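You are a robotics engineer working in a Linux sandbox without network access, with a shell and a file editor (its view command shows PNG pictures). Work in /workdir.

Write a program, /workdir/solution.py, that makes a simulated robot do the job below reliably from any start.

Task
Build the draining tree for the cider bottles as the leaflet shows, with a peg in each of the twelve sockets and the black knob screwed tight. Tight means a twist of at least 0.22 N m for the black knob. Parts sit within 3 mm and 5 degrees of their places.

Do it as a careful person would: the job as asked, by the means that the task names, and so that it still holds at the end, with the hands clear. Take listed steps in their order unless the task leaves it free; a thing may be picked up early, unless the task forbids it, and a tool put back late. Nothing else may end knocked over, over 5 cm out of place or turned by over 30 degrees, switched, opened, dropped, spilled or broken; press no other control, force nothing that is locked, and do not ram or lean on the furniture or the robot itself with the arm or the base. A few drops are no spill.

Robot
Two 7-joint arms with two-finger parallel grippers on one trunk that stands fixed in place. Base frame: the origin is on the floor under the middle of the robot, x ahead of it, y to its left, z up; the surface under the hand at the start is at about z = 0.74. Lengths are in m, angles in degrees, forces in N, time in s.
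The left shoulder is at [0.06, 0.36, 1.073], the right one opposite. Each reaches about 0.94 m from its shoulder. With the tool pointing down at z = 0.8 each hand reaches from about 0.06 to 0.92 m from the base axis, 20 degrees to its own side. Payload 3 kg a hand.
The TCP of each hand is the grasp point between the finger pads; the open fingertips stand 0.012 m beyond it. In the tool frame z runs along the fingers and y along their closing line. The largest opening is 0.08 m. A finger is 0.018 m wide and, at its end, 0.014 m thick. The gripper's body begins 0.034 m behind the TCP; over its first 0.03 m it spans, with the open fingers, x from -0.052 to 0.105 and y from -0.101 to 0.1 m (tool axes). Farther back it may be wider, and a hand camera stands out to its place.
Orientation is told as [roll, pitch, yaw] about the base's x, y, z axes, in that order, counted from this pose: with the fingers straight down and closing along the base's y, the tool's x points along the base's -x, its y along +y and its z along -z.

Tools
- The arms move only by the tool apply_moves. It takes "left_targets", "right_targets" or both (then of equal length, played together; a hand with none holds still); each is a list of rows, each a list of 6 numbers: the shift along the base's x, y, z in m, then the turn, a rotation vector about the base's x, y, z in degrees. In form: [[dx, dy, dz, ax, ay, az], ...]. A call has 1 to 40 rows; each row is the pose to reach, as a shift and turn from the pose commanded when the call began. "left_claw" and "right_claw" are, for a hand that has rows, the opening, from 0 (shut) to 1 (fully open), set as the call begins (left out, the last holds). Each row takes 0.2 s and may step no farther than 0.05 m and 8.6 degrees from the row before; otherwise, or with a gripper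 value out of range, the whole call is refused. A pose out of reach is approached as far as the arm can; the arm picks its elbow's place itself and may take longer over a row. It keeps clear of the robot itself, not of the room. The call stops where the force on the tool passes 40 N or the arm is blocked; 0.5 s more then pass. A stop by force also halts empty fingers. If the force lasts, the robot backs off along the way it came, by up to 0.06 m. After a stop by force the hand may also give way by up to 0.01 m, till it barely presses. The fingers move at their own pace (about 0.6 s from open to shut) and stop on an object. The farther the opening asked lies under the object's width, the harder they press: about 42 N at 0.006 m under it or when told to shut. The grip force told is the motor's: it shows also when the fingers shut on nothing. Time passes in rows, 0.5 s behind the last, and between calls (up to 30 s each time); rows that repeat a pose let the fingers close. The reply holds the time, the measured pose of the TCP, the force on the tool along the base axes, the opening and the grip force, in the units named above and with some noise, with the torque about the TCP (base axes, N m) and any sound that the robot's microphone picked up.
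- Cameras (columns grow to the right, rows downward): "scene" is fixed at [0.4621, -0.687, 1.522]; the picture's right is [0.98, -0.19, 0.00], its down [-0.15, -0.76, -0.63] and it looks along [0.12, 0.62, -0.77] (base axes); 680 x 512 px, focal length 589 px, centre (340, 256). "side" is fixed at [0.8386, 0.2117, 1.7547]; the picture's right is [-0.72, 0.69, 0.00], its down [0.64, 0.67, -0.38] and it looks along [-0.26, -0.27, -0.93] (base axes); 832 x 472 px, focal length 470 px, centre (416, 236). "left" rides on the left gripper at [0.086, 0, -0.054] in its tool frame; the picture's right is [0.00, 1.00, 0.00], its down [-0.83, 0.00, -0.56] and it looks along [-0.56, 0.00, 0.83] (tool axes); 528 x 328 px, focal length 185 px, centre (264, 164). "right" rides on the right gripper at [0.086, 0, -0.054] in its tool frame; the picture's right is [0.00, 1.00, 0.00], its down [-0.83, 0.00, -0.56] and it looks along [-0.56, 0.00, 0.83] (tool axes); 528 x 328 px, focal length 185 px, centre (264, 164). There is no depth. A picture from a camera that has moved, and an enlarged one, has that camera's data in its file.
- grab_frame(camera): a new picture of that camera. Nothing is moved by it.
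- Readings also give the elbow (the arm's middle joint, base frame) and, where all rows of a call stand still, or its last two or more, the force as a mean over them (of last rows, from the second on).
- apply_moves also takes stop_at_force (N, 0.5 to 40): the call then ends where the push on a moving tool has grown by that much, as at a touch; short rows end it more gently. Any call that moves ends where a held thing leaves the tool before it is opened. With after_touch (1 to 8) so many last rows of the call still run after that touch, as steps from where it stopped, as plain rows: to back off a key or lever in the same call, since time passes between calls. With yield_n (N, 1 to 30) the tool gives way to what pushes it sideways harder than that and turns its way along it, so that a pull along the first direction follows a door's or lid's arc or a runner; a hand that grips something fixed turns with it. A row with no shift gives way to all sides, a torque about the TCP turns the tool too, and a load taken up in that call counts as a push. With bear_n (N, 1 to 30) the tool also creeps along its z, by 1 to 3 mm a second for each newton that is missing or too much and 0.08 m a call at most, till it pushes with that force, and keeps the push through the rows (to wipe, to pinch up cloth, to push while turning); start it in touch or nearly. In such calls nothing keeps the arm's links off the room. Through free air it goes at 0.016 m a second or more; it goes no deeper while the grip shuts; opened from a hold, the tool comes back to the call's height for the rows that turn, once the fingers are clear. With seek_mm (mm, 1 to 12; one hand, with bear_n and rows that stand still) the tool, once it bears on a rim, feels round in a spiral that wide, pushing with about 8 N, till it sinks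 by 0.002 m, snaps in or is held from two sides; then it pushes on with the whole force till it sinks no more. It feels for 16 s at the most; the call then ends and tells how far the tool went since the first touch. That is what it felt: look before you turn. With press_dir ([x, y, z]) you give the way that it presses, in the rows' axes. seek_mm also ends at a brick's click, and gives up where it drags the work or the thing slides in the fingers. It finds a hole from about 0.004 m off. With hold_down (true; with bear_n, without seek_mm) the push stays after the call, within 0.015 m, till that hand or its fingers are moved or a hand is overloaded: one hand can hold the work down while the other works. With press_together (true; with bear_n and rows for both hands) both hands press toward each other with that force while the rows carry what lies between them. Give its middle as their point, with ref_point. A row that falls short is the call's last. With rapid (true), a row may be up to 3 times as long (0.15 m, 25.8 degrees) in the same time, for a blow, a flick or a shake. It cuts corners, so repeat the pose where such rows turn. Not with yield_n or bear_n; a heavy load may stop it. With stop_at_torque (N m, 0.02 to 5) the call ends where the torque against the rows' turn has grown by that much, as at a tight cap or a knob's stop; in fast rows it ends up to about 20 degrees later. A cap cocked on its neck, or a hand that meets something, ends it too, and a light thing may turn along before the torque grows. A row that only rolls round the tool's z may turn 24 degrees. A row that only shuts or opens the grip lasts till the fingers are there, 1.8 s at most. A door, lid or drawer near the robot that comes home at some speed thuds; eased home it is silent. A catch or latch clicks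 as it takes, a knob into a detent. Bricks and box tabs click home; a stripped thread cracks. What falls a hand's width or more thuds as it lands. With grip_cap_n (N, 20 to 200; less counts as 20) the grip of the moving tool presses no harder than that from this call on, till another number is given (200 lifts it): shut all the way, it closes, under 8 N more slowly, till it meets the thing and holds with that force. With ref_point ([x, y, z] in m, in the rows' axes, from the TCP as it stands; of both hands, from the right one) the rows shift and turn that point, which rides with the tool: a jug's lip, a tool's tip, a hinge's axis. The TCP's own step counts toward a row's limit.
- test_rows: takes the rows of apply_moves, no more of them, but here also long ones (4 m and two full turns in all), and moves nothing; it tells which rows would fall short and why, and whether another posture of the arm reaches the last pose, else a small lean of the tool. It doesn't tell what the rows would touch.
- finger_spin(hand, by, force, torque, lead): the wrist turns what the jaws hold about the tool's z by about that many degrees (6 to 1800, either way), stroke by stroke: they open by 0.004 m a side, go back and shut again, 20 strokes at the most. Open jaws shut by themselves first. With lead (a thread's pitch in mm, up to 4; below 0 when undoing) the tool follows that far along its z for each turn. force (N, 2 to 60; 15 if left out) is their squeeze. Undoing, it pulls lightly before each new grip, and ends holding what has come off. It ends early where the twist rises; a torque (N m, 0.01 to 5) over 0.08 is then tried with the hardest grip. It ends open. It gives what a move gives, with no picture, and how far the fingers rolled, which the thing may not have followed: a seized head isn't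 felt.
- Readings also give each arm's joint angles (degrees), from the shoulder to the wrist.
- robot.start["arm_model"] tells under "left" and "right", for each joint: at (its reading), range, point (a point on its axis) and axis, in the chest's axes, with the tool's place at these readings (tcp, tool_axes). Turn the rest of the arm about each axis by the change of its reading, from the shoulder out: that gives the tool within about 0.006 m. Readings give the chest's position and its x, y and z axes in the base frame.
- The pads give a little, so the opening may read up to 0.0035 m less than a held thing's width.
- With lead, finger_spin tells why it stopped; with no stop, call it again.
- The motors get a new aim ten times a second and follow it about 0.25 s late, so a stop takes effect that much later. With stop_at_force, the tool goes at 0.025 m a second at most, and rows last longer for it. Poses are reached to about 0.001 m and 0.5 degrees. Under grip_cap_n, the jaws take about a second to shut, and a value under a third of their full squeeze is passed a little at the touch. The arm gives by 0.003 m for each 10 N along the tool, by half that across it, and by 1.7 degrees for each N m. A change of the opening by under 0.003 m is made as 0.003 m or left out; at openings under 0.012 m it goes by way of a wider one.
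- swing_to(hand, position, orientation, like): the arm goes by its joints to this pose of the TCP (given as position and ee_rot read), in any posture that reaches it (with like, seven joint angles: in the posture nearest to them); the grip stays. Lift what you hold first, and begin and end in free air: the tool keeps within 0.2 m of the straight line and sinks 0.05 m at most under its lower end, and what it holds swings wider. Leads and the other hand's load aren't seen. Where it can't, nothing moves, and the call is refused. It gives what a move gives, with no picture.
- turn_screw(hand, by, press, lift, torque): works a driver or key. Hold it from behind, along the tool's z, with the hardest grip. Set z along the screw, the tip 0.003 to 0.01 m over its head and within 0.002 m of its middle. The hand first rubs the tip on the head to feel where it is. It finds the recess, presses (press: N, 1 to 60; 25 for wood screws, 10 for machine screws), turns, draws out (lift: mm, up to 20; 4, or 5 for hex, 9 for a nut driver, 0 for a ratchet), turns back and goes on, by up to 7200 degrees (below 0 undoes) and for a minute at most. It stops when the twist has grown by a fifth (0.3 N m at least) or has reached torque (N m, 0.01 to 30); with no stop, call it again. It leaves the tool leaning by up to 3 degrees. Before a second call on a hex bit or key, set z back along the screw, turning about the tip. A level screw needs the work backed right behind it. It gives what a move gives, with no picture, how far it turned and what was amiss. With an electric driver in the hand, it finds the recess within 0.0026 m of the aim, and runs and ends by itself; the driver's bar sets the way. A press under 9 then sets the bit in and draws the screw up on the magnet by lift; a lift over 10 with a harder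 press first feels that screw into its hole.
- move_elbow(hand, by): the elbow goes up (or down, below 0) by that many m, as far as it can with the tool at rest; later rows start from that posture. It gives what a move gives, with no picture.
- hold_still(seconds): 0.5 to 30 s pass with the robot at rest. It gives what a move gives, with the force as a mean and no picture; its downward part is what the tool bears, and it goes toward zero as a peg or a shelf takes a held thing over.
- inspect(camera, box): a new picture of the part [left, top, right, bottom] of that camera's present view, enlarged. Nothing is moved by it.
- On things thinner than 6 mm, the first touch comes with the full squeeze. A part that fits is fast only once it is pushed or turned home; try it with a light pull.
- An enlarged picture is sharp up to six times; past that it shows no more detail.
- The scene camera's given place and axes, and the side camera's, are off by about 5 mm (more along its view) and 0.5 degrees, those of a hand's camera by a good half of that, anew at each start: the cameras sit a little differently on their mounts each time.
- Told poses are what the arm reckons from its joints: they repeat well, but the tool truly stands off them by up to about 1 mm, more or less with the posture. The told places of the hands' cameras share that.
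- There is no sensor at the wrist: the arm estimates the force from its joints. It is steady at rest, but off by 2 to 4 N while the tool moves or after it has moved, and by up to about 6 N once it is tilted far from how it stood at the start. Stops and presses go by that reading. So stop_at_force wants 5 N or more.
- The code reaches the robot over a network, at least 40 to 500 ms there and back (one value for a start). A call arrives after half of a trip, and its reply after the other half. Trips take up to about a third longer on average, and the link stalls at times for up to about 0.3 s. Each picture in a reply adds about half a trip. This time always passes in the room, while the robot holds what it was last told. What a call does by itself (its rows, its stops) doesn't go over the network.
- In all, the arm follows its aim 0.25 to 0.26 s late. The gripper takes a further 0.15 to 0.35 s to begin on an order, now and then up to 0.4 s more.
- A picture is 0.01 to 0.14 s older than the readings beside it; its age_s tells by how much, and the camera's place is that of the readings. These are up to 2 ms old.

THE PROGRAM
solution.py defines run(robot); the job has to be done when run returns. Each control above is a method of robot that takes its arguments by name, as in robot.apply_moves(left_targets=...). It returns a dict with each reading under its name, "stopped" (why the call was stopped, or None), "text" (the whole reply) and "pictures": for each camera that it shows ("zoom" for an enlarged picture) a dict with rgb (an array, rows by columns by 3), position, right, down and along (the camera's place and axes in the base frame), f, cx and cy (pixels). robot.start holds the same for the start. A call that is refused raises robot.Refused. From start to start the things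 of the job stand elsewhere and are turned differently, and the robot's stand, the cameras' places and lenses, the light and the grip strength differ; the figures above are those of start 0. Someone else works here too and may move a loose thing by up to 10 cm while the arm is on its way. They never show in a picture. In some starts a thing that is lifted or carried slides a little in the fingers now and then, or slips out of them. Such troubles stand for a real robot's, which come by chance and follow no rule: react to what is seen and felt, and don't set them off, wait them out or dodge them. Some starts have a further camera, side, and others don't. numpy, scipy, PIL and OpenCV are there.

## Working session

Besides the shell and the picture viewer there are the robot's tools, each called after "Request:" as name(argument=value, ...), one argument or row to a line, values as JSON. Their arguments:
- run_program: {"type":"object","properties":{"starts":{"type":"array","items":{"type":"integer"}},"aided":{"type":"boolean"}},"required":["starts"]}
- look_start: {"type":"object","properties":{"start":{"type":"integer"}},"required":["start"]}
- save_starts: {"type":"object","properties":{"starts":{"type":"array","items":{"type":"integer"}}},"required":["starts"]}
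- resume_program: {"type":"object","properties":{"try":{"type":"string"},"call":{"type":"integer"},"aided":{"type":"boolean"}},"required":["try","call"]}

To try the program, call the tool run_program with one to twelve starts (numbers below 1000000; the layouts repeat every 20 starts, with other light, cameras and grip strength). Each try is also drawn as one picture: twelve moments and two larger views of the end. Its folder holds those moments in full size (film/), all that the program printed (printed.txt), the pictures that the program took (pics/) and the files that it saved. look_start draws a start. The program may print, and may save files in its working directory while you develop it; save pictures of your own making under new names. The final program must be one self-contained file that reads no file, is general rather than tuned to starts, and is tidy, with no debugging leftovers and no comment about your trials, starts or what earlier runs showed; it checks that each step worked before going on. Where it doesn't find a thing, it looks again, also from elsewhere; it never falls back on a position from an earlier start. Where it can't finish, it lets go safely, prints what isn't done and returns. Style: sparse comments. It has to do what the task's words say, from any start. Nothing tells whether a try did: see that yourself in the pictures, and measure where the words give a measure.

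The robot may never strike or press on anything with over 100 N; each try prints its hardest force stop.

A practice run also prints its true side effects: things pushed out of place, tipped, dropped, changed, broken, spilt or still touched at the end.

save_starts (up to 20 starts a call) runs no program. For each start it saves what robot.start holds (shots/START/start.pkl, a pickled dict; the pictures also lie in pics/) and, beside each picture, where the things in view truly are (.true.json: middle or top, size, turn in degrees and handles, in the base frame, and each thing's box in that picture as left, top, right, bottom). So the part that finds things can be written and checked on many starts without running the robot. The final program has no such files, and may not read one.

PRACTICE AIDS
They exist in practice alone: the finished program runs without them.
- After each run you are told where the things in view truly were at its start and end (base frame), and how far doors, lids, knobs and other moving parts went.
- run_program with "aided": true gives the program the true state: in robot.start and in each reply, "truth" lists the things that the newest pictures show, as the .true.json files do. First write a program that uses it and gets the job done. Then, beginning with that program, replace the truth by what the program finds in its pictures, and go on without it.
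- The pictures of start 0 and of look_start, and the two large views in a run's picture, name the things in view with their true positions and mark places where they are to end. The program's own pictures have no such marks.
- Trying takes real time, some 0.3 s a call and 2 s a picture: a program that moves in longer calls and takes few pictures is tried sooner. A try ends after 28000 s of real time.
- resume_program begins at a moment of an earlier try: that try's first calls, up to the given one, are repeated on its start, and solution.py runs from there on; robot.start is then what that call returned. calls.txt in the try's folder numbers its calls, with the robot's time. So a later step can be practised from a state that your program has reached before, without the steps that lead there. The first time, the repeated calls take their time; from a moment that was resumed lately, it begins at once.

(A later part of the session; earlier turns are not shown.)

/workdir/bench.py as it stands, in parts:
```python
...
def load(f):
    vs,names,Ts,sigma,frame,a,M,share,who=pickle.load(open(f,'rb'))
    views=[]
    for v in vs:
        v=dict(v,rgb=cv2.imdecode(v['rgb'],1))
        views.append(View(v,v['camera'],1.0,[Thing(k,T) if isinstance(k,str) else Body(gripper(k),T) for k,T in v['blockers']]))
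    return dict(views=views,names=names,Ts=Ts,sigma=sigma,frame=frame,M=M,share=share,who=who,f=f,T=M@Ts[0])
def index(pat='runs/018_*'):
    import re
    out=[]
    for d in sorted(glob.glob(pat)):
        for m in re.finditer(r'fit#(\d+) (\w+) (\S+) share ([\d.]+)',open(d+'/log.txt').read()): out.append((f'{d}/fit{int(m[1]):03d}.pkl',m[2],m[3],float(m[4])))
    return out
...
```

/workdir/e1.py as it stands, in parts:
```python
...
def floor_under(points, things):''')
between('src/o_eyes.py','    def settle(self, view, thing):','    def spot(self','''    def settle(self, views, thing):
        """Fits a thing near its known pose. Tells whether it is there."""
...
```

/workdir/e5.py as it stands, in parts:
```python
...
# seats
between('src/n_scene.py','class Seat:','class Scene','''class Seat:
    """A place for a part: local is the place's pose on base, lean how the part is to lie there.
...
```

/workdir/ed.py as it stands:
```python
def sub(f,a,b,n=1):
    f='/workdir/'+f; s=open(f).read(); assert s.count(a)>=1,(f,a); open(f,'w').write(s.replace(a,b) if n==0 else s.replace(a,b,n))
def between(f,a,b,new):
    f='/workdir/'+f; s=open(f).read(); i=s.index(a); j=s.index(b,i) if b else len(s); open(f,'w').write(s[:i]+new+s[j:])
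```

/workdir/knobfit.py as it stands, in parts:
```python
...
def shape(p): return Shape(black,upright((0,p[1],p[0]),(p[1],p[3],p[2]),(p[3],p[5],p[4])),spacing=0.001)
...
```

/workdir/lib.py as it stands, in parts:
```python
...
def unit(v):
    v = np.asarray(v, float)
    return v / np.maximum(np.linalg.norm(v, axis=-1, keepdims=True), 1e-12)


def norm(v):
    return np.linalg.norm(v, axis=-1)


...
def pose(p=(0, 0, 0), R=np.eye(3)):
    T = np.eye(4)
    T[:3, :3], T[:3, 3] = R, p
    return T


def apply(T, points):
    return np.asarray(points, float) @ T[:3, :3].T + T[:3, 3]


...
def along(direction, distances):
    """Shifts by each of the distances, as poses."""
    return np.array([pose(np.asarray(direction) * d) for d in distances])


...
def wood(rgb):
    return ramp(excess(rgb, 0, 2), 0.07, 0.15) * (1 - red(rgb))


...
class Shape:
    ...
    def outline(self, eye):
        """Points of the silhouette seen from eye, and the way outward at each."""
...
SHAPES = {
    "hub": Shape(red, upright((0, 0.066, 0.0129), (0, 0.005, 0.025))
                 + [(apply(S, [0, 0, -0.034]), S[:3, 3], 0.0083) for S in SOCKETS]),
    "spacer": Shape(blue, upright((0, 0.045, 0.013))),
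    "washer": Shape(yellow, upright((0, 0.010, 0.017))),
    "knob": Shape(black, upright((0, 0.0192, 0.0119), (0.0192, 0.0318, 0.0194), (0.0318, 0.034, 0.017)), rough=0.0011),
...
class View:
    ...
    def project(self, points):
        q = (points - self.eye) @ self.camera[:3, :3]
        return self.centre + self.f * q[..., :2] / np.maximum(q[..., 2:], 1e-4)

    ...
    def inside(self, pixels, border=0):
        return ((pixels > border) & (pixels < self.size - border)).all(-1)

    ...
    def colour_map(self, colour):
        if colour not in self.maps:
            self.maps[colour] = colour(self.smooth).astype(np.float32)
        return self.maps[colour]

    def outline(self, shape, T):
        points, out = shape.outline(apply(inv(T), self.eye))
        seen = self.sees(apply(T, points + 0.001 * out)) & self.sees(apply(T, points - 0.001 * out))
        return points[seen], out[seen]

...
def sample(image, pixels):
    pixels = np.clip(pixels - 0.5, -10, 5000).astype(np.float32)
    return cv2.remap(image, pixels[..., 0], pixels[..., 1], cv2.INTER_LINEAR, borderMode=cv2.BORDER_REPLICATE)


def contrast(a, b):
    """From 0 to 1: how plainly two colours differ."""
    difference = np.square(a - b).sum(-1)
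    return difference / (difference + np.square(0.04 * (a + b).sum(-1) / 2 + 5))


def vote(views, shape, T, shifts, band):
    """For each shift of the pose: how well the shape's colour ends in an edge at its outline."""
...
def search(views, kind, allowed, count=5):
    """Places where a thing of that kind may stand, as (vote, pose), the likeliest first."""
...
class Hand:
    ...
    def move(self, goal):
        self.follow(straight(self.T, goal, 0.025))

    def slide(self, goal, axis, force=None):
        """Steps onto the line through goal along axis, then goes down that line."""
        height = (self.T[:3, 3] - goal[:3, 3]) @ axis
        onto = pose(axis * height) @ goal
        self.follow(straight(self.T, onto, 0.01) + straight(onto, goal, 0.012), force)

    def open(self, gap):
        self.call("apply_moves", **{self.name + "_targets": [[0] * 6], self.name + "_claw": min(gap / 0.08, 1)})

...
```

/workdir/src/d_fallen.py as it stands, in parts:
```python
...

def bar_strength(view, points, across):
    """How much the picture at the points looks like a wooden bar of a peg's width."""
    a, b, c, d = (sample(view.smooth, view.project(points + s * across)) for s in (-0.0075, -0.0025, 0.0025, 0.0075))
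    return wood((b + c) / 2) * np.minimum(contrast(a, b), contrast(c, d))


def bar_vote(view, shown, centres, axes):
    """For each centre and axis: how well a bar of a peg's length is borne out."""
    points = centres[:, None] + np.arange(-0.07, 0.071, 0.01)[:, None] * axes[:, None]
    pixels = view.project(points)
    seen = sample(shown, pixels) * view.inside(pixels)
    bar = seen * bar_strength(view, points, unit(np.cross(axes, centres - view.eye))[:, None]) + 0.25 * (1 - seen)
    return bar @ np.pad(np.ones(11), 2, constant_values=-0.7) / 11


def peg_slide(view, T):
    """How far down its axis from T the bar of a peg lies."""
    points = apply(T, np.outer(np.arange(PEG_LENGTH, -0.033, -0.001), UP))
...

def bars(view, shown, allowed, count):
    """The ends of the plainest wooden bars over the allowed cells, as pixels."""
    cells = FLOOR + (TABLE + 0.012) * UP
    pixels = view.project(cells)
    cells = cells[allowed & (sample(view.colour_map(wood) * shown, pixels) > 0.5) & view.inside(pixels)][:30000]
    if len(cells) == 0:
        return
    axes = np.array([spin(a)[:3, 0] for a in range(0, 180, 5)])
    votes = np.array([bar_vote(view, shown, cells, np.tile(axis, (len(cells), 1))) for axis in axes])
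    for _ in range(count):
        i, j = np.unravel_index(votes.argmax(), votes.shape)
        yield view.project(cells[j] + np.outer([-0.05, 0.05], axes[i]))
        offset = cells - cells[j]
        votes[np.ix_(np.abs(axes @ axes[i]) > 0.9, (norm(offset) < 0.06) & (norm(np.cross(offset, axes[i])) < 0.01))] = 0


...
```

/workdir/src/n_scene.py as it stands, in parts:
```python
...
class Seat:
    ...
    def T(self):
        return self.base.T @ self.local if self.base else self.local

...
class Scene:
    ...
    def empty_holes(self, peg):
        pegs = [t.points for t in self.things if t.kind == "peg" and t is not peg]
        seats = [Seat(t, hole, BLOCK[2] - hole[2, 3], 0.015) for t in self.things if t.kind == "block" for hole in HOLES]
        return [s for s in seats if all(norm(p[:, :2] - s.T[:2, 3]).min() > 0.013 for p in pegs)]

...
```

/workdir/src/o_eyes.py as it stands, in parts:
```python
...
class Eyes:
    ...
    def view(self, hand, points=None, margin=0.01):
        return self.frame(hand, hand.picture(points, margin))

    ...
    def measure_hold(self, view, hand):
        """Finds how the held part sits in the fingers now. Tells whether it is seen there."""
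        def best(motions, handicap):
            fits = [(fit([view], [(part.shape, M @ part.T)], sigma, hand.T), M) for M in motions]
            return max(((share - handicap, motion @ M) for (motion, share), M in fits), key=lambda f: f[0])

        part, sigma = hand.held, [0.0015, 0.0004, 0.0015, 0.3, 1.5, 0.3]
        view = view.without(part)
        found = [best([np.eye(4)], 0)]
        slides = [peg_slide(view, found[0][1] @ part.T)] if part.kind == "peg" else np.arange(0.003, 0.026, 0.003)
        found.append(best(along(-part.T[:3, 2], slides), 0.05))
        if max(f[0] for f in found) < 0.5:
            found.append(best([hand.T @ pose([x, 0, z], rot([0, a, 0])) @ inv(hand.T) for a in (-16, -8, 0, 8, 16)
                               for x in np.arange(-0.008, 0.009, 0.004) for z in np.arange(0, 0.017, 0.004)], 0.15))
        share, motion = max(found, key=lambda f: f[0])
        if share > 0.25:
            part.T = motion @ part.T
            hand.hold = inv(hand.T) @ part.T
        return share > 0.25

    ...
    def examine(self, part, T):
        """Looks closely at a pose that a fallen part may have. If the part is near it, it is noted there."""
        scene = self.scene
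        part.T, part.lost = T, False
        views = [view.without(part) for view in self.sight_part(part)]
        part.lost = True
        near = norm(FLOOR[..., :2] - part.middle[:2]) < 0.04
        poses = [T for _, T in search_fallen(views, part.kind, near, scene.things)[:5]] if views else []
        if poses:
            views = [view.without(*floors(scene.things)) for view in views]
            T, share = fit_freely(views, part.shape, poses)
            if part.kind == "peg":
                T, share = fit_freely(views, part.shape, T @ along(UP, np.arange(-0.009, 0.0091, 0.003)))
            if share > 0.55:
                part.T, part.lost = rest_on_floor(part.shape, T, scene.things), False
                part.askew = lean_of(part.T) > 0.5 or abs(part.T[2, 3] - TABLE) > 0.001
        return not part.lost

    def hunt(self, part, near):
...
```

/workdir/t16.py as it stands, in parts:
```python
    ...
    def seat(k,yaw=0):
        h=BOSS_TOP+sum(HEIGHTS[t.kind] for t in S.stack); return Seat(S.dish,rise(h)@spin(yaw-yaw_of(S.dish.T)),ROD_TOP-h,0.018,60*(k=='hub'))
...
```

```bash
cd /workdir && cat src/p_job.py src/z_debug.py src/z_drop.txt
```

```text
# ---------------------------------------------------------------- the job

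KNOB_TORQUE = 0.45
THREAD_START = 0.008
FEELING_ROUND = [r * np.array([np.cos(a), np.sin(a)]) for r, n in ((0, 1), (0.0013, 6), (0.0026, 8), (0.004, 10))
                 for a in np.arange(n) * 2 * np.pi / n]

Plan = namedtuple("Plan", "cost hand grip way posture")


class Job:
    def __init__(self, robot):
        self.scene = Scene()
        self.arms = Arms(robot, self.scene)
        self.eyes = Eyes(self.arms, self.scene)
        self.hands = self.arms.hands

    # ---- choosing a hand and a grip

    def rate_seat(self, hand, room, kind, seat, grip, width, turns):
        """Costs and postures for bringing a part to its seat, and how far above it the part is let go."""
        gap, grip = width + CLEARANCE, seat.tool_pose(kind, grip)
        on_rod = seat.base is self.scene.dish
        last = lowest_on_rod(self.scene.rod, seat.T, grip, gap) if on_rod else 0.0
        cost, postures = rate_strokes(hand.chain, hand.q, room, place_strokes(seat.T, grip, turns, seat.entry, last), gap)
        if on_rod and kind == "knob" and lean_of(grip) < 168:
            cost[:] = np.inf
        return cost + 15 * last + 10 * (last > 0.075), postures, last

    def rate_takes(self, hand, room, ways, width):
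        """Costs and postures for the ways to take a part."""
        strokes, first = np.array([way.stroke for way in ways]), ways[0].part
        cost, postures = rate_strokes(hand.chain, hand.q, room, strokes, opening(first, width))
        others = Room([t for t in self.scene.things if t is not first]) if first.askew else None
        for k in np.flatnonzero(np.isfinite(cost)):
            part, T, _, stroke = ways[k]
            cost[k] += 0.5 * part.tries - 0.1 * sum(t.base is part.base for t in self.scene.loose(part.kind))
            if part.askew:
                hold = inv(stroke[-1]) @ T
                load = part.balls_at(squared(hold) if part.kind == "peg" else hold)[::2]
                cost[k] += 1000 * max(-0.001 - others.load_space(stroke, load).min(), 0)
                cost[k] += 1 - direction(stroke)[2] + 5 * (1 + stroke[0, 2, 2] + abs(stroke[0, 2, 1]))
        return cost, postures

    def plan(self, choices, seats):
        """The hand, grip and way that are best for picking up and then reaching one of the seats, or None."""
        best, rooms = Plan(np.inf, *[None] * 4), {hand: self.arms.room(hand) for hand in self.hands}
        for grip, ways in choices:
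            for hand, room in rooms.items():
                if not ways or grip.cost >= best.cost:
                    continue
                cost, postures = self.rate_takes(hand, room, ways, grip.width)
                cost += grip.cost + 0.3 * hand.parked
                if seats and cost.min() < best.cost:
                    kind, period = ways[0].part.kind, seats[0].period or 15
                    place = np.min([self.rate_seat(hand, room, kind, s, grip.T, grip.width, TURNS)[0] for s in seats], 0)
                    cost += [place[np.abs(wrap(TURNS - way.turn, period)) < 7.6].min() for way in ways]
                k = cost.argmin()
                if cost[k] < best.cost:
                    best = Plan(cost[k], hand, grip, ways[k], postures[k])
        return best if best.hand else None

    def options(self, parts, goal):
        """Choices of grips and the seats for them, the most wanted first: the goal, else a place for a better grip."""
        scene = self.scene
        fallen = sorted((p for p in parts if p.askew), key=lambda p: p.tries)
        groups = [[p] for p in fallen]
        groups.insert(sum(p.tries < 4 for p in fallen), [p for p in parts if not p.askew])
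        for group in filter(None, groups):
            yield proper_choices(group, scene.rod_top), [goal]
            for part in [p for p in group if not p.base]:
                for seats in filter(None, scene.stations(part)):
                    yield proper_choices([part], scene.rod_top), seats
                yield pinch_choices(part, scene.rod_top, scene.things), []
                part.tries += 4

    # ---- picking up and putting in

    def pick(self, plan):
        """Takes the planned part. Returns False if it turns out to be elsewhere."""
        hand, (part, T, turn, stroke) = plan.hand, plan.way
        part.T = T if part.kind == "hub" else T @ spin(turn)
        part.tries += 1
        grip, axis = inv(part.T) @ stroke[-1], direction(stroke)
        self.arms.go(hand, plan.posture)
        hand.open(opening(part, plan.grip.width))
        if self.eyes.notice_moves(hand):
            return False
        start = hand.T
        try:
            hand.move(pose(HOVER * axis) @ part.T @ grip)
            if self.eyes.locate(hand, part):
                goal = part.T @ grip
                hand.slide(pose(-0.003 * part.askew * axis) @ goal, axis, 10)
                if (hand.T - goal)[:3, 3] @ axis > 0.003:
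                    part.lost = part.askew
                    raise Trouble(f"the fingers met something on their way to the {part.kind}")
                hand.take(part, plan.grip)
        finally:
            hand.move(pose((start - hand.T)[:3, 3] @ axis * axis) @ hand.T)
        if not hand.held and part.askew:
            part.lost = True
        elif not hand.held:
            self.eyes.find(part.base or part)
        return bool(hand.held)

    def bring(self, hand, seats):
        """Takes the held part before the best of the seats. Returns that, the tool's pose there and the last height."""
        part = hand.held
        for _ in range(3):
            hold, room, options = hand.hold, self.arms.room(hand), []
            for seat in seats:
                turns = np.arange(0, 360, seat.period or 15)
                cost, postures, last = self.rate_seat(hand, room, part.kind, seat, inv(hold), hand.gap, turns)
                options.append((cost.min(), seat, turns[cost.argmin()], postures[cost.argmin()], last))
            cost, seat, turn, posture, last = min(options, key=lambda o: o[0], default=[np.inf] * 5)
            if not np.isfinite(cost):
                break
            self.arms.go(hand, posture)
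            self.eyes.check_approach(hand, seat)
            slip = inv(hold) @ hand.hold
            if norm(slip[:3, 3]) < 0.004 and lean_of(slip) < 4:
                return seat, seat.T @ spin(turn) @ seat.tool_pose(part.kind, inv(hand.hold)), last
        raise Trouble(f"the {part.kind} can't be brought to its place in this grip")

    def feed(self, hand, goal, axis, overshoot, play):
        """Pushes gently along axis to goal, feeling round where the part catches on an edge. Returns what is left."""
        side = unit(np.cross(axis, np.cross(hand.T[:3, 1], axis)))
        sideways = np.array([side, np.cross(axis, side)])
        centre, deepest, tries = np.zeros(2), np.inf, 0
        while tries < len(FEELING_ROUND):
            offset = centre + FEELING_ROUND[tries]
            hand.slide(pose(offset @ sideways - overshoot * axis) @ goal, axis, 10)
            left = (hand.T[:3, 3] - goal[:3, 3]) @ axis
            if left < play:
                return left
            if left < deepest - 0.004:
                centre, deepest, tries = offset, left, 0
            tries += 1
            hand.move(pose(0.003 * axis) @ hand.T)
        raise Trouble(f"the {hand.held.kind} doesn't go in")

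    def tighten(self, hand, seat):
        """Screws the knob down, with the tool on the rod's axis."""
        offset = inv(seat.T) @ hand.T
        if norm(offset[:2, 3]) > 0.0015 or lean_of(offset) < 178:
            hand.release()
            hand.move(pose(seat.T[:3, 3] + (THREAD_START + GRASPS["knob"].height) * UP, tool(yaw_of(hand.T) + 180, 0)))
        for _ in range(6):
            reply = hand.call("finger_spin", hand=hand.name, by=1800, force=15, torque=KNOB_TORQUE, lead=1.25)
            if "torque" in (reply["stopped"] or ""):
                return
        raise Trouble("the knob doesn't come tight")

    def place(self, hand, seats):
        """Puts the held part on one of the seats and makes sure that it is there."""
        part = hand.held
        seat, home, last = self.bring(hand, seats)
        axis, screwed = seat.T[:3, 2], part.kind == "knob" and seat.base is self.scene.dish
        try:
            hand.move(pose((seat.entry + 0.012) * axis) @ home)
            hand.slide(pose((seat.entry + 0.004) * axis) @ home, axis)
            goal = pose((THREAD_START if screwed else last) * axis) @ home
            if self.feed(hand, goal, axis, 0.011 if screwed or last < 0.001 else 0, seat.play) < -0.009 and seat.base:
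                raise Trouble(f"the {part.kind} has missed its place")
            part.lost = True
            if screwed:
                hand.held = None
                self.tighten(hand, seat)
            hand.release()
        finally:
            hand.move(pose((seat.entry + LEAD) * axis) @ home)
        if not seat.lean:
            self.eyes.confirm(part, seat if seat.base else Seat(None, level(part.T, TABLE), 0, 0), hand)

    def set_down(self, hand):
        """Frees the hand, putting what it holds somewhere on the table."""
        for seats in self.scene.stations(hand.held, hand.taken_at):
            try:
                return self.place(hand, seats)
            except Trouble:
                if not hand.held:
                    return

    def advance(self, kind, goal):
        """Does the next thing that is needed to get a part onto the goal."""
        scene = self.scene
        for hand in self.hands:
            if hand.held:
                self.set_down(hand)
        if goal.base is scene.dish and not scene.rod_measured:
            self.eyes.locate_rod()
        parts = [p for p in scene.loose(kind) if not p.lost]
        for part in scene.loose(kind):
            if part.lost and (part.tries < 4 or not parts):
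                self.eyes.recover(part, goal)
                part.tries += 4 * part.lost
                return
        for choices, seats in self.options(parts, goal):
            plan = self.plan(choices, seats)
            if plan:
                return self.pick(plan) and seats and self.place(plan.hand, seats)
        raise Trouble(f"no hand can take a {kind}")

    def install(self, kind, goal, slack=180):
        """Keeps at it till a part sits on the goal, turned to within slack, and returns that part."""
        wanted = self.scene.loose(kind)
        for hand in self.hands:
            hand.chain.shunned.clear()
        for _ in range(20):
            try:
                self.advance(kind, goal)
            except Trouble as trouble:
                print(f"{trouble}; trying again")
                self.scene.rod_measured = False
                self.arms.shun()
            for part in [p for p in wanted if p.base is goal.base]:
                if abs(wrap(yaw_of(inv(goal.T) @ part.T), 60)) < slack:
                    return part
                part.base, part.askew = None, True
            if min(part.tries for part in wanted) >= 24:
                break
        raise Trouble(f"no {kind} could be put in")

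    # ---- the leaflet's steps

    def thread(self, kind, yaw=0, slack=180):
        height = BOSS_TOP + sum(HEIGHTS[t.kind] for t in self.scene.stack)
        entry = ROD_TOP - height
        seat = Seat(self.scene.dish, rise(height) @ spin(yaw), entry, 0.018 if entry > 0.05 else 0.003, 60 * (kind == "hub"))
        self.scene.stack.append(self.install(kind, seat, slack))

    def lower_hub(self):
        """No socket is to point straight away from the robot, where the arms reach least."""
        self.thread("hub", 30 - yaw_of(self.scene.dish.T), 12)

    def upper_hub(self):
        """Its sockets go between those of the lower hub."""
        self.thread("hub", yaw_of(inv(self.scene.dish.T) @ self.scene.stack[0].T) + 30, 3)

    def add_pegs(self):
        hub = [t for t in self.scene.stack if t.kind == "hub"][-1]
        for socket in sorted(SOCKETS, key=lambda S: -(hub.T @ S)[0, 3]):
            self.install("peg", Seat(hub, socket @ rise(-SOCKET_DEPTH), SOCKET_DEPTH, 0.018))

    def withdraw(self):
        for hand in self.hands:
            if hand.held:
                self.set_down(hand)
        for hand in sorted(self.hands, key=lambda h: h.parked):
            if self.scene.things and not hand.parked:
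                self.arms.travel(hand, hand.parking)


def run(robot):
    job = Job(robot)
    steps = [("finding the parts", job.eyes.survey),
             ("the lower hub", job.lower_hub),
             ("the lower pegs", job.add_pegs),
             ("the spacer", lambda: job.thread("spacer")),
             ("the upper hub", job.upper_hub),
             ("the washer", lambda: job.thread("washer")),
             ("the knob", lambda: job.thread("knob")),
             ("the upper pegs", job.add_pegs)]
    try:
        while steps:
            steps[0][1]()
            steps.pop(0)
    except (Trouble, robot.Refused) as trouble:
        print(f"Stopped: {trouble}. Not done: {', '.join(name for name, _ in steps)}.")
    try:
        job.withdraw()
    except (Trouble, robot.Refused) as trouble:
        print(f"The hands couldn't be taken clear: {trouble}.")


# ---- debugging layer (not part of the final program)
import time as _time, pickle as _pickle, sys as _sys, traceback as _tb
np.set_printoptions(precision=1, suppress=True, linewidth=200)
_LOG = open('log.txt', 'w', buffering=1); _JOB = [None]; _N = [0]; _T0 = _time.time(); _CALLS = [0]; _FITS = []
def _rd(): return _JOB[0].hands[0].reading
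def _log(*a): print(f"[{_rd()['time_s']:.0f}|{_CALLS[0]}]" if _JOB[0] else '', *a, file=_LOG)
def _truth(T, shape):
    tr = _rd().get('truth') or []
    if len(shape.edges) or not tr: return ''
    c = apply(T, [0, 0, 0.033] if len(shape.cylinders) > 8 else shape.middle if shape is not SHAPES['dish'] and shape is not SHAPES['rod'] else [0, 0, 0.116])
    t = min(tr, key=lambda t: norm(c - t['centre']))
    return f" truth{(c - t['centre']) * 1000}" + (f" dyaw {wrap(yaw_of(T) - t['yaw'], 60):.1f}" if 'hub' in t['name'] else '') if norm(c - t['centre']) < 0.02 else ''
def _dump(views, shape, T0, T, share, who, sigma=None, frame=None):
    _N[0] += 1; name = next((n for n, s in SHAPES.items() if s is shape), 'pads' if len(shape.edges) else 'hub+'); D = inv(T0) @ T
    _log(f"  fit#{_N[0]} {who} {name} share {share:.2f} d{D[:3, 3] * 1000} r{rotvec(D[:3, :3])} at{T[:3, 3] * 1000} L{lean_of(T):.0f}" + _truth(T, shape))
    if not views: return
    _pickle.dump(([dict(rgb=cv2.imencode('.jpg', np.clip(v.rgb, 0, 255).astype(np.uint8), [1, 97])[1], f=v.f, cx=v.centre[0], cy=v.centre[1], camera=v.camera, blockers=[(getattr(b, 'kind', None) or b.shape.boxes[0][0][1] * 2, b.T) for b in v.blockers]) for v in views], name, [T0], sigma, frame, (), T @ inv(T0), share, who), open(f'fit{_N[0]:03d}.pkl', 'wb'))
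    ims = []
    for v in views:
        im = np.clip(v.rgb, 0, 255)[:, :, ::-1].astype(np.uint8).copy()
        for u in v.project(apply(T, v.outline(shape, T)[0])): im[int(u[1]), int(u[0])] = (0, 255, 0)
        cv2.putText(im, f"{_N[0]} {who} {share:.2f}", (3, 14), 0, 0.5, (0, 255, 255), 1); ims.append(cv2.resize(im, (528, 328), interpolation=cv2.INTER_AREA))
    cv2.imwrite(f'fit{_N[0]:03d}.jpg', np.hstack(ims))
_fit = fit
def fit(views, parts, sigma, frame, *a, **k):
    M, share = _fit(views, parts, sigma, frame, *a, **k); f = _sys._getframe(1)
    while f.f_code.co_name.startswith('<'): f = f.f_back
    if f.f_code.co_name == 'best': _FITS.append((share, M @ parts[0][1]))
    elif f.f_code.co_name != 'fit_freely': _dump(views, parts[0][0], parts[0][1], M @ parts[0][1], share, f.f_code.co_name, sigma, frame)
    return M, share
_ff = fit_freely
def fit_freely(views, shape, poses, *a):
    T, share = _ff(views, shape, poses, *a); _dump(views, shape, poses[len(poses) // 2 if len(poses) == 7 else 0], T, share, _sys._getframe(1).f_code.co_name); return T, share
_sf = search_fallen
def search_fallen(views, kind, allowed, things):
    t = _time.process_time(); found = _sf(views, kind, allowed, things)
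    _log(f"  search {kind} {len(views)} cpu {_time.process_time() - t:.1f}", ' '.join(f"{s:.2f}{(apply(T, SHAPES[kind].middle) * 1000).round().astype(int)}L{lean_of(T):.0f}" for s, T in found[:4]))
    if len(views) == 1 and found: _dump(views, SHAPES[kind], found[0][1], found[0][1], found[0][0], 'panorama')
    return found
_mh = Eyes.measure_hold
def _jmh(self, view, hand):
    H = hand.hold; T0 = hand.held.T; _FITS.clear(); r = _mh(self, view, hand); D = hand.hold @ inv(H)
    share = min(_FITS, key=lambda f: np.abs(f[1] - hand.held.T).max())[0]
    _dump([view.without(hand.held)], hand.held.shape, T0, hand.held.T, share, 'measure_hold', None, hand.T)
    if norm(D[:3, 3]) > 0.0025 or norm(rotvec(D[:3, :3])) > 1.5: _log(f"SLID {hand.held.kind} {D[:3, 3] * 1000} {rotvec(D[:3, :3])} n{len(_FITS)}", ' '.join(f'{f[0]:.2f}' for f in _FITS[:9]))
    return r
Eyes.measure_hold = _jmh
class _Robot:
    def __init__(self, robot): self._r = robot; self.start = robot.start; self.Refused = robot.Refused
    def __getattr__(self, control):
        def call(**k):
            name = k.get('hand') or k.get('camera') or ('left' if 'left_targets' in k else 'right')
            try: r = getattr(self._r, control)(**k); _CALLS[0] += 1
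            except self.Refused as e: _log('  REFUSED', control, str(e)[:300], 'q', np.array(_rd()[name + '_joint angles']), 'to', np.array(k.get('like', 0))); raise
            extra = [l[:110] for l in r['text'].split('\n') if l.startswith(('heard', 'fingers rolled', 'strokes'))]
            if r['stopped'] or extra: _log(f"  {name} {control} {(r['stopped'] or '')[:75]} {extra or ''} p{np.array(r[name + '_position']) * 1000} gap {r[name + '_finger_gap']}")
            if control == 'swing_to' and not r['stopped'] and np.abs(np.array(r[name + '_joint angles']) - k['like']).max() > 20: _log('  posture off', np.array(r[name + '_joint angles']), np.array(k['like']))
            if k.get(name + '_claw') == 0: _log(f"  grip gap {r[name + '_finger_gap']}")
            return r
        return call
def _wrap(cls, name, show=lambda a, r: ''):
    f = getattr(cls, name)
    def g(self, *a, **k):
        t = _time.process_time()
        try: r = f(self, *a, **k)
        except Trouble as e:
            if not hasattr(e, 'told'): _log(f"{name}: TROUBLE {e}"); e.told = 1
            raise
        s = show(a, r)
        if s is not None: _log(f"{name} {s} cpu {_time.process_time() - t:.1f}")
        return r
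    setattr(cls, name, g)
_sn = lambda S: (S[0].base.kind if S[0].base else f'table{S[0].lean}') if S else '-'
def _ps(a, p):
    if not p: return f'NONE to {_sn(a[1])}'
    G = inv(p.way.T) @ p.way.stroke[-1]; part = p.way.part
    return f"{'ASKEW ' * bool(part.askew)}{part.kind} to {_sn(a[1])} {p.hand.name} cost {p.cost:.2f} tilt {180 - lean_of(G):.0f} lean {180 - lean_of(p.way.stroke[-1]):.0f} h {G[2, 3] * 1000:.0f} w {p.grip.width * 1000:.0f} at{part.T[:3, 3] * 1000} q{p.posture.round()}"
_wrap(Job, 'plan', _ps)
_wrap(Job, 'feed', lambda a, r: f"left {(a[0].T - a[1])[:3, 3] @ a[2] * 1000:.1f} F{a[0].reading[a[0].name + '_ft_force']}")
_wrap(Job, 'bring', lambda a, r: f"last {r[2] * 1000:.0f} q{a[0].q.round()} gap {a[0].gap}")
_wrap(Job, 'pick', lambda a, r: None if r else 'again')
_wrap(Job, 'set_down'); _wrap(Job, 'advance', lambda a, r: None); _wrap(Job, 'install', lambda a, r: None)
_wrap(Job, 'thread', lambda a, r: a[0] + ' ' + ' '.join(f"{yaw_of(t.T):.1f}" + _truth(t.T, t.shape) for t in _JOB[0].scene.stack if t.kind == 'hub'))
_wrap(Eyes, 'find', lambda a, r: a[0].kind)
_wrap(Eyes, 'recover', lambda a, r: f"{a[0].kind} {'LOST' if a[0].lost else 'found'} L{lean_of(a[0].T):.0f} at{a[0].middle * 1000}" + _truth(a[0].T, a[0].shape))
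_wrap(Eyes, 'notice_moves', lambda a, r: 'MOVED' if r else None)
_wrap(Eyes, 'survey', lambda a, r: f"{_JOB[0].scene.bounds} " + ' '.join(f"{t.kind}{t.T[:2, 3] * 1000}" for t in _JOB[0].scene.things if t.kind != 'peg'))
_init = Job.__init__
def _jinit(self, robot): _init(self, robot); _JOB[0] = self
Job.__init__ = _jinit
_opt = Job.options
def _jopt(self, parts, goal):
    fallen = [p for p in parts if p.askew]
    if fallen:
        A = self.scene.all; _pickle.dump(dict(all=[(t.kind, t.T, A.index(t.base) if t.base else None, t.askew, t.lost) for t in A], part=A.index(fallen[0]), bounds=self.scene.bounds, q=[h.q for h in self.hands],
            seat=(A.index(goal.base), goal.local, goal.entry, goal.play, goal.period)), open(f'plan{_CALLS[0]}.pkl', 'wb'))
    return _opt(self, parts, goal)
Job.options = _jopt
_run = run
def run(robot):
    try: _run(_Robot(robot))
    except Exception: _log('CRASH', ' < '.join(f'{f.name}:{f.lineno}' for f in _tb.extract_tb(_sys.exc_info()[2])[::-1] if f.name != 'g'), repr(_sys.exc_info()[1])); print('CRASH')
    finally: _log(f"real {_time.time() - _T0:.0f} cpu {_time.process_time():.0f}")
_route = route
def route(chain, space, start, goal, rest):
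    t = _time.process_time(); way = _route(chain, space, start, goal, rest)
    if way is None or _time.process_time() - t > 3: _log(f"  route {None if way is None else len(way)} cpu {_time.process_time() - t:.1f}", space(np.array([start, goal])) * 1000)
    return way


# ---- injected drops (practice only)
_DROP = dict(armed=None, count=0, carry=None, rng=None)
_P = dict(hub=0.4, spacer=0.5, washer=0.4, knob=0.6, peg=0.2)
_swing = Hand.swing
def _dswing(self, goal):
    D = _DROP
    if D['rng'] is None: D['rng'] = np.random.default_rng(int(abs(self.robot.start['left_position'][0] * 1e4) + self.lens['rgb'].sum()) + _SEED)
    part, rng = self.held, D['rng']
    if part and not hasattr(part, 'rolled'):
        part.rolled = 1; D['armed'] = part if rng.random() < _P[part.kind] and D['count'] < _MAX else None
    line = joint_line(self.q, goal); P = self.chain.forward(line)[0]
    if part and D['armed'] is part and (norm((P[-1] - P[0])[:3, 3]) > 0.12 or rng.random() < 0.4):
        D['armed'] = None; D['count'] += 1
        k = int(rng.uniform(0.1, 0.97) * len(line))
        if k > 1: _swing(self, line[k])
        rest = self.chain.forward(np.linspace(line[k], goal, 200))[0]; T = self.T; rows = []; last = T
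        for Q in rest:
            if norm((Q - last)[:3, 3]) > 0.04 or norm(rotvec(Q[:3, :3] @ last[:3, :3].T)) > 7 or Q is rest[-1]:
                rows.append([*(Q[:3, 3] - T[:3, 3]).tolist(), *rotvec(Q[:3, :3] @ T[:3, :3].T).tolist()]); last = Q
        self.robot.apply_moves(**{self.name + '_targets': rows[:4] or [[0] * 6], self.name + '_claw': (min(self.gap + 0.03, 0.08)) / 0.08})
        _log(f"DROP {part.kind} at {T[:3, 3] * 1000} lean {lean_of(T @ self.hold):.0f}")
        self.call('apply_moves', **{self.name + '_targets': [[0] * 6], self.name + '_claw': 0.001})
    return _swing(self, goal)
Hand.swing = _dswing
```

```bash
cd /workdir && cat > t22.py <<'EOF'
import re,glob,collections
import numpy as np
rows=[]
for f in sorted(glob.glob('runs/02[0-7]_start*/log.txt'))+sorted(glob.glob('runs/019_start*/log.txt')):
    kind=None; stops=[]; slid=[]
    for l in open(f):
        m=re.search(r'\] plan (ASKEW )?(\w+) to (\w+)',l)
        if m: kind=(m.group(2),m.group(3)); stops=[]; slid=[]
        if 'SLID' in l: slid.append(l.split('SLID')[1].strip()[:40])
        if '] bring' in l: stops=[]
        m=re.search(r'apply_moves stopped.*p\[([^\]]*)\]',l)
        if m: stops.append(np.array(m.group(1).split(),float))
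        m=re.search(r'feed left (-?[\d.]+)',l)
        if m and kind==('peg','hub'):
            left=float(m.group(1)); rows.append((f,left,[round(left+np.linalg.norm(s-stops[-1]),1) for s in stops[:-1]],slid))
print(len(rows)); L=np.array([r[1] for r in rows]); print(np.percentile(L,[0,1,5,50,95,99,100]))
for r in rows:
    if r[2] or abs(r[1])>3.5: print(r[0][5:-8],r[1],r[2][:8],r[3])
EOF
python3 t22.py | cut -c1-200
```

```text
400
[-11.6    -7.834  -1.3     0.1     1.4     2.201  13.   ]
020_start37 -5.1 [] ['peg [-0.7 -0.  17.8] [ 0.  -0.6  0. ] n9']
025_start0 -5.4 [np.float64(-4.6), np.float64(-3.3), np.float64(-4.2)] ['peg [-1.   0.1 15. ] [ 0.  -1.2 -0. ] n9']
025_start10 3.6 [np.float64(31.9)] []
025_start7 -5.3 [np.float64(-4.4)] ['peg [4.4 0.1 3.1] [-0.  -0.7  0. ] n9 0.']
026_start44 -1.8 [np.float64(28.7), np.float64(28.5), np.float64(28.7), np.float64(28.4), np.float64(28.4)] []
026_start47 -11.2 [] ['peg [ 0.1 -0.  11.5] [ 0.1  0.2 -0. ] n9', 'peg [ 0.8 -0.1 24.8] [ 0.   0.4 -0. ] n9', 'peg [ 0.1 -0.   3.1] [-0.   0.2  0. ] n9']
026_start47 -11.6 [] ['peg [ 0.1 -0.  11.5] [ 0.1  0.2 -0. ] n9', 'peg [ 0.8 -0.1 24.8] [ 0.   0.4 -0. ] n9', 'peg [ 0.1 -0.   3.1] [-0.   0.2  0. ] n9']
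026_start47 -11.2 [] ['peg [ 0.1 -0.  11.5] [ 0.1  0.2 -0. ] n9', 'peg [ 0.8 -0.1 24.8] [ 0.   0.4 -0. ] n9', 'peg [ 0.1 -0.   3.1] [-0.   0.2  0. ] n9']
026_start53 -7.8 [] ['peg [-5.1  0.   7. ] [ 0.2 -1.2  0.1] n9']
027_start16 -11.6 [] ['peg [-0.4  0.2 30.2] [-0.1 -0.3 -0. ] n2', 'peg [-0.8  0.1  7.7] [-0.  -1.1 -0. ] n2']
027_start16 4.5 [] ['peg [-0.4  0.2 30.2] [-0.1 -0.3 -0. ] n2', 'peg [-0.8  0.1  7.7] [-0.  -1.1 -0. ] n2']
027_start16 13.0 [] ['peg [-0.5  0.1 16.2] [ 0.1 -0.5  0. ] n2']
```

```bash
cd /workdir && cp -r src src_v5 && python3 - <<'EOF'
from ed import *
between('src/d_fallen.py','def bar_strength(','def bars(','''def bar_vote(view, shown, centres, axes):
    """For each centre and axis: how well a wooden bar of a peg's width and length is borne out."""
    points = centres[:, None] + np.arange(-0.07, 0.071, 0.01)[:, None] * axes[:, None]
    across, pixels = unit(np.cross(axes, centres - view.eye))[:, None], view.project(points)
    a, b, c, d = (sample(view.smooth, view.project(points + s * across)) for s in (-0.0075, -0.0025, 0.0025, 0.0075))
    seen = sample(shown, pixels) * view.inside(pixels)
    bar = seen * wood((b + c) / 2) * np.minimum(contrast(a, b), contrast(c, d)) + 0.25 * (1 - seen)
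    return bar @ np.pad(np.ones(11), 2, constant_values=-0.7) / 11


''')
sub('src/o_eyes.py','''        found = [best([np.eye(4)], 0)]
        slides = [peg_slide(view, found[0][1] @ part.T)] if part.kind == "peg" else np.arange(0.003, 0.026, 0.003)
        found.append(best(along(-part.T[:3, 2], slides), 0.05))
''','''        found = [best([np.eye(4)], 0), best(along(-part.T[:3, 2], np.arange(0.003, 0.026, 0.003)), 0.05)]
''')
sub('src/o_eyes.py','''        if share > 0.25:
            part.T = motion @ part.T
''','''        if part.kind == "peg":
            # Its slide along its axis shows too poorly to go by; the hole's bottom is felt instead.
            before, after = (apply(inv(T), hand.T[:3, 3])[2] for T in (part.T, motion @ part.T))
            motion = pose((after - before) * (motion @ part.T)[:3, 2]) @ motion
        if share > 0.25:
            part.T = motion @ part.T
''')
sub('src/p_job.py','''        try:
            hand.move(pose((seat.entry + 0.012) * axis) @ home)
            hand.slide(pose((seat.entry + 0.004) * axis) @ home, axis)
''','''        near = seat.entry + (0.018 if part.kind == "peg" else 0.004)
        try:
            hand.move(pose((near + 0.007) * axis) @ home)
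            hand.slide(pose(near * axis) @ home, axis)
''')
sub('src/p_job.py','SOCKET_DEPTH, 0.018))','SOCKET_DEPTH, 0.024))')
sub('src/n_scene.py','BLOCK[2] - hole[2, 3], 0.015)','BLOCK[2] - hole[2, 3], 0.02)')
EOF
./mk.sh; cat bench.py; cat mock.py; grep -n "peg_slide\|bar_strength" src/*
```

```text
import pickle,glob,sys,time,importlib
import lib as L
from lib import *
np.set_printoptions(precision=2,suppress=True,linewidth=200)
def load(f):
    vs,names,Ts,sigma,frame,a,M,share,who=pickle.load(open(f,'rb'))
    views=[]
    for v in vs:
        v=dict(v,rgb=cv2.imdecode(v['rgb'],1))
        views.append(View(v,v['camera'],1.0,[Thing(k,T) if isinstance(k,str) else Body(gripper(k),T) for k,T in v['blockers']]))
    return dict(views=views,names=names,Ts=Ts,sigma=sigma,frame=frame,M=M,share=share,who=who,f=f,T=M@Ts[0])
def index(pat='runs/018_*'):
    import re
    out=[]
    for d in sorted(glob.glob(pat)):
        for m in re.finditer(r'fit#(\d+) (\w+) (\S+) share ([\d.]+)',open(d+'/log.txt').read()): out.append((f'{d}/fit{int(m[1]):03d}.pkl',m[2],m[3],float(m[4])))
    return out
def draw(view,parts,text='',scale=1):
    im=np.clip(view.rgb,0,255)[:,:,::-1].astype(np.uint8).copy()
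    for k,(sh,T) in enumerate(parts):
        for u in view.project(apply(T,view.outline(sh,T)[0])): cv2.circle(im,(int(u[0]),int(u[1])),1,[(0,255,0),(255,0,255),(0,255,255)][k%3],-1)
    cv2.putText(im,text,(3,16),0,0.55,(0,255,255),2); return im
if __name__=='__main__':
    I=index(); from collections import defaultdict
    g=defaultdict(list)
    for f,who,n,s in I: g[who,n].append(s)
    for k,v in g.items(): print(k,len(v),np.percentile(v,[0,5,25,50,100]))
import sys,os,pickle,importlib.util,numpy as np
import lib as L
from lib import *
COL=dict(hub=(130,35,30),spacer=(40,55,90),washer=(200,170,70),knob=(45,46,48),peg=(185,150,115),dish=(205,200,182),rod=(130,128,120),block=(145,120,92),leaflet=(180,172,155))
_r=lambda k:0.106*np.array([np.cos(k*np.pi/24),np.sin(k*np.pi/24),0])+[0,0,0.019]
DISHR=Shape(None,upright((0.0,0.0078,0.1))+[(_r(k),_r(k+1),0.003) for k in range(48)]); DISHR=Shape(None,upright((0.0,0.0078,0.1),(0.021,0.022,0.1088)))
class Refused(Exception): pass
class Mock:
    Refused=Refused
    def __init__(s,n,events=None):
        s.start=pickle.load(open(f'/workdir/shots/{n}/start.pkl','rb')); lay=pickle.load(open(f'/workdir/lay/{n}.pkl','rb')); s.near=lay['near']
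        s.th=[]; s.t=0; s.rng=np.random.default_rng(n); s.events=events; s.worst=1; s.nspin=0; s.picks=0
        for k,T in lay['things']:
            t=Thing(k,T); s.th.append(t)
            if k=='dish': s.dish=t; s.th.append(Thing('rod',T,t))
            if k=='block': s.th+=[Thing('peg',T@H,t) for H in HOLES]
        s.ch={h:Chain(s.start,h) for h in HANDS}; s.q={h:np.array(s.start[h+'_joint angles'],float) for h in HANDS}
        s.gap={h:0.08 for h in HANDS}; s.held={h:None for h in HANDS}; s.hold={}
        s.mount={h:pose(MOUNT[:3,3]+s.rng.normal(0,0.002,3),rot(s.rng.normal(0,0.17,3))@MOUNT[:3,:3]) for h in HANDS}
    def T(s,h): return s.ch[h].forward(s.q[h][None])[0][0]
    def reply(s,stopped=None,**k):
        r=dict(stopped=stopped,text='',time_s=s.t,**k)
        for h in HANDS:
            T=s.T(h); r[h+'_position']=T[:3,3].round(4).tolist(); r[h+'_ee_rot']=Rotation.from_matrix(T[:3,:3]@DOWNWARD).as_euler('xyz',degrees=True).round(1).tolist()
            r[h+'_joint angles']=s.q[h].round(1).tolist(); r[h+'_finger_gap']=s.gap[h]; r[h+'_ft_force']=[0,0,0]
        return r
    def setq(s,h,q):
        s.q[h]=q
        if s.held[h]: s.held[h].T=s.T(h)@s.hold[h]
    def watch(s,h,qs,what):
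        f=Room([t for t in s.th if t is not s.held[h]],far_edge=s.near+0.72).space(s.ch[h],np.array(qs),s.gap[h]).min()
        if f<-0.0015: print(f'  mock: {h} touches something in {what} at t={s.t:.0f}: {f*1000:.1f}',[(t.kind,(t.middle*1000).round(),(Room([t]).space(s.ch[h],np.array(qs),s.gap[h])*1000).round()[::3]) for t in s.th if t is not s.held[h] and Room([t]).space(s.ch[h],np.array(qs),s.gap[h]).min()<-0.0015])
    def stack_top(s,p): return TABLE+BOSS_TOP+sum(HEIGHTS[t.kind] for t in s.th if t.kind in HEIGHTS and t.base is s.dish and t is not p)
    def sunk(s,p):
        if p.kind=='peg':
            for hub in [t for t in s.th if t.kind=='hub' and t.base is s.dish]:
                for S in SOCKETS:
                    for e in(0,0.11):
                        x=apply(inv(hub.T@S),apply(p.T,[0,0,e]))
                        if norm(x[:2])<0.007 and -0.04<x[2]<0: return (-x[2]-(0.03 if norm(x[:2])<0.0025 else 0)),hub
        elif norm((p.T-s.dish.T)[:2,3])<0.012:
            z=min(p.T[2,3],apply(p.T,[0,0,HEIGHTS[p.kind]])[2]); off=norm((p.T-s.dish.T)[:2,3])
            return (TABLE+ROD_TOP if off>0.003 else TABLE+SHOULDER if off>0.0015 and p.kind!='knob' else s.stack_top(p)+0.008*(p.kind=='knob'))-z,s.dish
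        return TABLE-p.points[:,2].min()-0.0005,None
    def fall(s,p):
        others=[t for t in s.th if t is not p]; B=p.shape.balls; air=(p.points[:,2]-B[:,3]-floor_under(p.points,others)).min()
        if air<0.006:
            if air>-0.003: p.T=rise(-air)@p.T
            return
        tree=cKDTree(np.vstack([t.points for t in others])); c=p.middle; rng=s.rng
        for k in range(5000):
            lean=rng.choice(dict(hub=[65,126,0],spacer=[90,90,0],washer=[0],knob=[70,180,0],peg=[90])[p.kind]); xy=c[:2]+rng.normal(0,0.04+k*2e-5,2)
            z=floor_under(np.array([[*xy,0]]),others)[0]; p.T=pose([*xy,z])@spin(rng.uniform(0,360))@lying(p.kind,lean,30); P=p.points
            f=floor_under(P,others)
            if np.ptp(f)<0.002 and z<0.75 and (tree.query(P)[0]-B[:,3]).min()>0.004 and s.near+0.05<xy[0]<0.8: print(f'  mock: {p.kind} lies L{lean} at',(p.middle*1000).round()); return
    def apply_moves(s,stop_at_force=None,**k):
        h='left' if 'left_targets' in k else 'right'; rows=np.array(k[h+'_targets'],float); assert len(rows)<=40
        d=np.diff(np.vstack([np.zeros(6),rows]),axis=0); assert norm(d[:,:3]).max()<=0.05
        if h+'_claw' in k:
            g=k[h+'_claw']*0.08; p=s.held[h]
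            if p and g>s.gap[h]:
                s.held[h]=None; _,p.base=s.sunk(p)
                if p.base is s.dish: p.T=pose([*s.dish.T[:2,3],s.stack_top(p)])@spin(yaw_of(p.T))
                elif p.base is None: s.fall(p)
            elif not p:
                for t in s.th:
                    if t.kind=='hub' and g<0.052<s.gap[h] and s.gap[h]<0.064:
                        x=apply(inv(s.T(h)),t.points); m=(np.abs(x[:,0])<0.009)&(np.abs(x[:,1])<s.gap[h]/2)&(np.abs(x[:,2]-0.003)<0.009)
                        if m.any() and np.ptp(x[m,1])>0.04: s.held[h]=t; s.hold[h]=inv(s.T(h))@t.T; t.base=None; g=np.ptp(x[m,1])-0.001; break
                    if t.kind in GRASPS and g<GRASPS[t.kind].width<s.gap[h]:
                        x=apply(inv(s.T(h)),apply(t.T,np.outer(np.linspace(0,HEIGHTS.get(t.kind,0.11),40),UP)))
                        m=(np.abs(x[:,0])<0.009)&(np.abs(x[:,1])<s.gap[h]/2)&(np.abs(x[:,2]-0.003)<0.009)
                        if m.any(): s.held[h]=t; s.hold[h]=pose([0,-x[m,1].mean(),0])@inv(s.T(h))@t.T; t.base=None; g=GRASPS[t.kind].width-0.001; s.picks+=1; break
            else: g=s.gap[h]
            s.gap[h]=g
        T0=s.T(h); qs=[s.q[h]]; prev=np.zeros(6)
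        for r in rows:
            for f in np.linspace(0,1,(int(norm((r-prev)[:3])/0.001) if stop_at_force and s.held[h] else 0)+2)[1:]:
                x=prev+(r-prev)*f; q,ok=s.ch[h].solve(pose(T0[:3,3]+x[:3],rot(x[3:])@T0[:3,:3])[None],s.q[h][None],5)
                b=s.sunk(s.held[h])[0] if s.held[h] else 0
                old=s.q[h]; s.setq(h,q[0])
                if s.held[h] and s.sunk(s.held[h])[0]>max(b,0.0005)+1e-4: s.setq(h,old); s.watch(h,qs,'rows'); return s.reply('force')
            if not ok[0]: print('  mock: row out of reach',s.t)
            prev=r; qs.append(s.q[h]); s.t+=0.2
        s.watch(h,qs,'rows'); s.t+=0.5
        if s.events: s.events(s,h,'rows')
        return s.reply()
    def swing_to(s,hand,position,orientation,like):
        s.watch(hand,joint_line(s.q[hand],np.array(like)),'swing'); s.t+=1+np.abs(s.q[hand]-like).max()/50; s.setq(hand,np.array(like))
        if s.events: s.events(s,hand,'swing')
        return s.reply()
    def finger_spin(s,hand,**k):
        s.nspin+=1; s.t+=60; s.apply_moves(**{hand+'_targets':[[0]*6],hand+'_claw':0.7})
        return s.reply('the twist at the wrist rose to the torque asked for' if s.nspin>2 else None)
    def render(s,h,box):
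        z=528/(box[2]-box[0]); P=dict(rgb=np.zeros((328,528,3)),f=185.1*z,cx=(264-box[0])*z,cy=(164-box[1])*z)
        T=s.T(h); v=View(P,T@s.mount[h]); uv=np.stack(np.meshgrid(np.arange(528)+.5,np.arange(328)+.5),-1).reshape(-1,2); R=v.ray(uv)
        g=v.ground(uv,TABLE); dist=norm(g-v.eye); on=(g[:,0]>s.near)&(g[:,0]<s.near+0.72)&(g[:,1]>-0.6)&(g[:,1]<0.7)
        im=np.where(on[:,None],[85.,105,118],[150.,135,110]); y=s.gap[h]/2
        B=[(t.shape,t.T,COL[t.kind]) for t in s.th if t.kind!='dish']+[(DISHR,s.dish.T,COL['dish'])]+[(Shape(None,boxes=mirrored([((-.0087,y,-.00605),(.0087,y+.00817,.009)),((.008,y,-.00605),(.00871,y+.00933,.009))])),T,(50,50,50)),
           (Shape(None,boxes=mirrored([((-.0086,y+.00817,-.036),(.0086,y+.014,.009))])+[((-.02,-.1,-.11),(.02,.1,-.034))],spacing=0.05),T,(210,210,210))]
        for sh,Tb,c in B:
            e=apply(inv(Tb),v.eye); r=R@Tb[:3,:3]; i=np.flatnonzero(norm(np.cross(r,sh.middle-e))<sh.radius)
            if len(i):
                d=sh.hits(e,r[i]); m=(d<dist[i])&(d>0)
                if sh is DISHR:
                    inner=norm((e+r[i]*np.where(m,d,0)[:,None])[:,:2])<0.1; d=np.where(m&inner,(0.0078-e[2])/r[i][:,2],d); m=(d<dist[i])&(d>0)
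                dist[i[m]]=d[m]; im[i[m]]=c
        P['rgb']=np.clip(cv2.GaussianBlur(im.reshape(328,528,3),(0,0),0.8)+s.rng.normal(0,2,(328,528,3)),0,255).astype(np.uint8); return P
    def grab_frame(s,camera): return s.reply(pictures={camera:s.render(camera,[0,0,528,328])})
    def inspect(s,camera,box): return s.reply(pictures={'zoom':s.render(camera,box)})
    def verdict(s):
        on=[t for t in s.th if t.base is s.dish and t.kind!='rod']; on.sort(key=lambda t:t.T[2,3]); hubs=[t for t in on if t.kind=='hub']
        return ' '.join(t.kind for t in on)+f" pegs {[sum(t.base is h for t in s.th) for h in hubs]} stagger {wrap(yaw_of(hubs[-1].T)-yaw_of(hubs[0].T)-30,60) if hubs else 0:.1f} t={s.t:.0f}"
def go(n,events=None,tag=''):
    d=f'/workdir/mk/{n}{tag}'; os.system(f'rm -rf {d}'); os.makedirs(d); os.chdir(d)
    sp=importlib.util.spec_from_file_location('sol','/workdir/solution.py'); m=importlib.util.module_from_spec(sp); sp.loader.exec_module(m)
    r=Mock(n,events); m.run(r); print(n,tag,r.verdict(),open('log.txt').read().split('\n')[-2]); os.system("grep -h 'CRASH\\|TROUBLE' log.txt | cut -c1-220 | head -5")
if __name__=='__main__':
    for n in sys.argv[1:]: go(int(n))
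```

```bash
cd /workdir && export OMP_NUM_THREADS=1 OPENBLAS_NUM_THREADS=1 && cat > b_seat.py <<'EOF'
from bench import *
from collections import defaultdict
I=[i for p in ('runs/02[0-7]_*',) for i in index(p) if i[1]=='seated']
g=defaultdict(list)
def inner(views,shape,T,b=0.0015):
    vals=[]
    for v in views:
        p,o=v.outline(shape,T)
        if len(p): vals.append(sample(v.colour_map(shape.colour),v.project(apply(T,p-b*o))[None])[0])
    return np.concatenate(vals).mean() if vals else 0
for f,who,n,s in I:
    try: d=load(f)
    except FileNotFoundError: continue
    sh=SHAPES[n]
    g[n].append((s,inner(d['views'],sh,d['T']),vote(d['views'],sh,d['T'],np.zeros((1,3)),0.0015)[0],f,len(d['views'])))
pickle.dump(dict(g),open('seat.pkl','wb'))
for n,v in g.items():
    a=np.array([x[:3] for x in v]); ok=a[:,0]>0.45
    print(n,len(v),ok.sum(),'share',np.percentile(a[ok,0],[0,5,50]),'inner',np.percentile(a[ok,1],[0,2,5,50]),'vote',np.percentile(a[ok,2],[0,2,5,50]))
    for x in sorted([x for x in v if x[0]>0.45],key=lambda x:x[1])[:4]: print('   low',np.round(x[:3],2),x[3][5:],x[4])
    for x in sorted([x for x in v if x[0]<=0.45],key=lambda x:-x[0])[:6]: print('   rej',np.round(x[:3],2),x[3][5:],x[4])
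EOF
time python3 b_seat.py
```

```text
Traceback (most recent call last):
  File "/workdir/b_seat.py", line 3, in <module>
    I=[i for p in ('runs/02[0-7]_*',) for i in index(p) if i[1]=='seated']
                                               ~~~~~^^^
  File "/workdir/bench.py", line 16, in index
    for m in re.finditer(r'fit#(\d+) (\w+) (\S+) share ([\d.]+)',open(d+'/log.txt').read()): out.append((f'{d}/fit{int(m[1]):03d}.pkl',m[2],m[3],float(m[4])))
                                                                 ~~~~^^^^^^^^^^^^^^
FileNotFoundError: [Errno 2] No such file or directory: 'runs/022_start6/log.txt'

real	0m0.689s
user	0m0.548s
sys	0m0.067s
```

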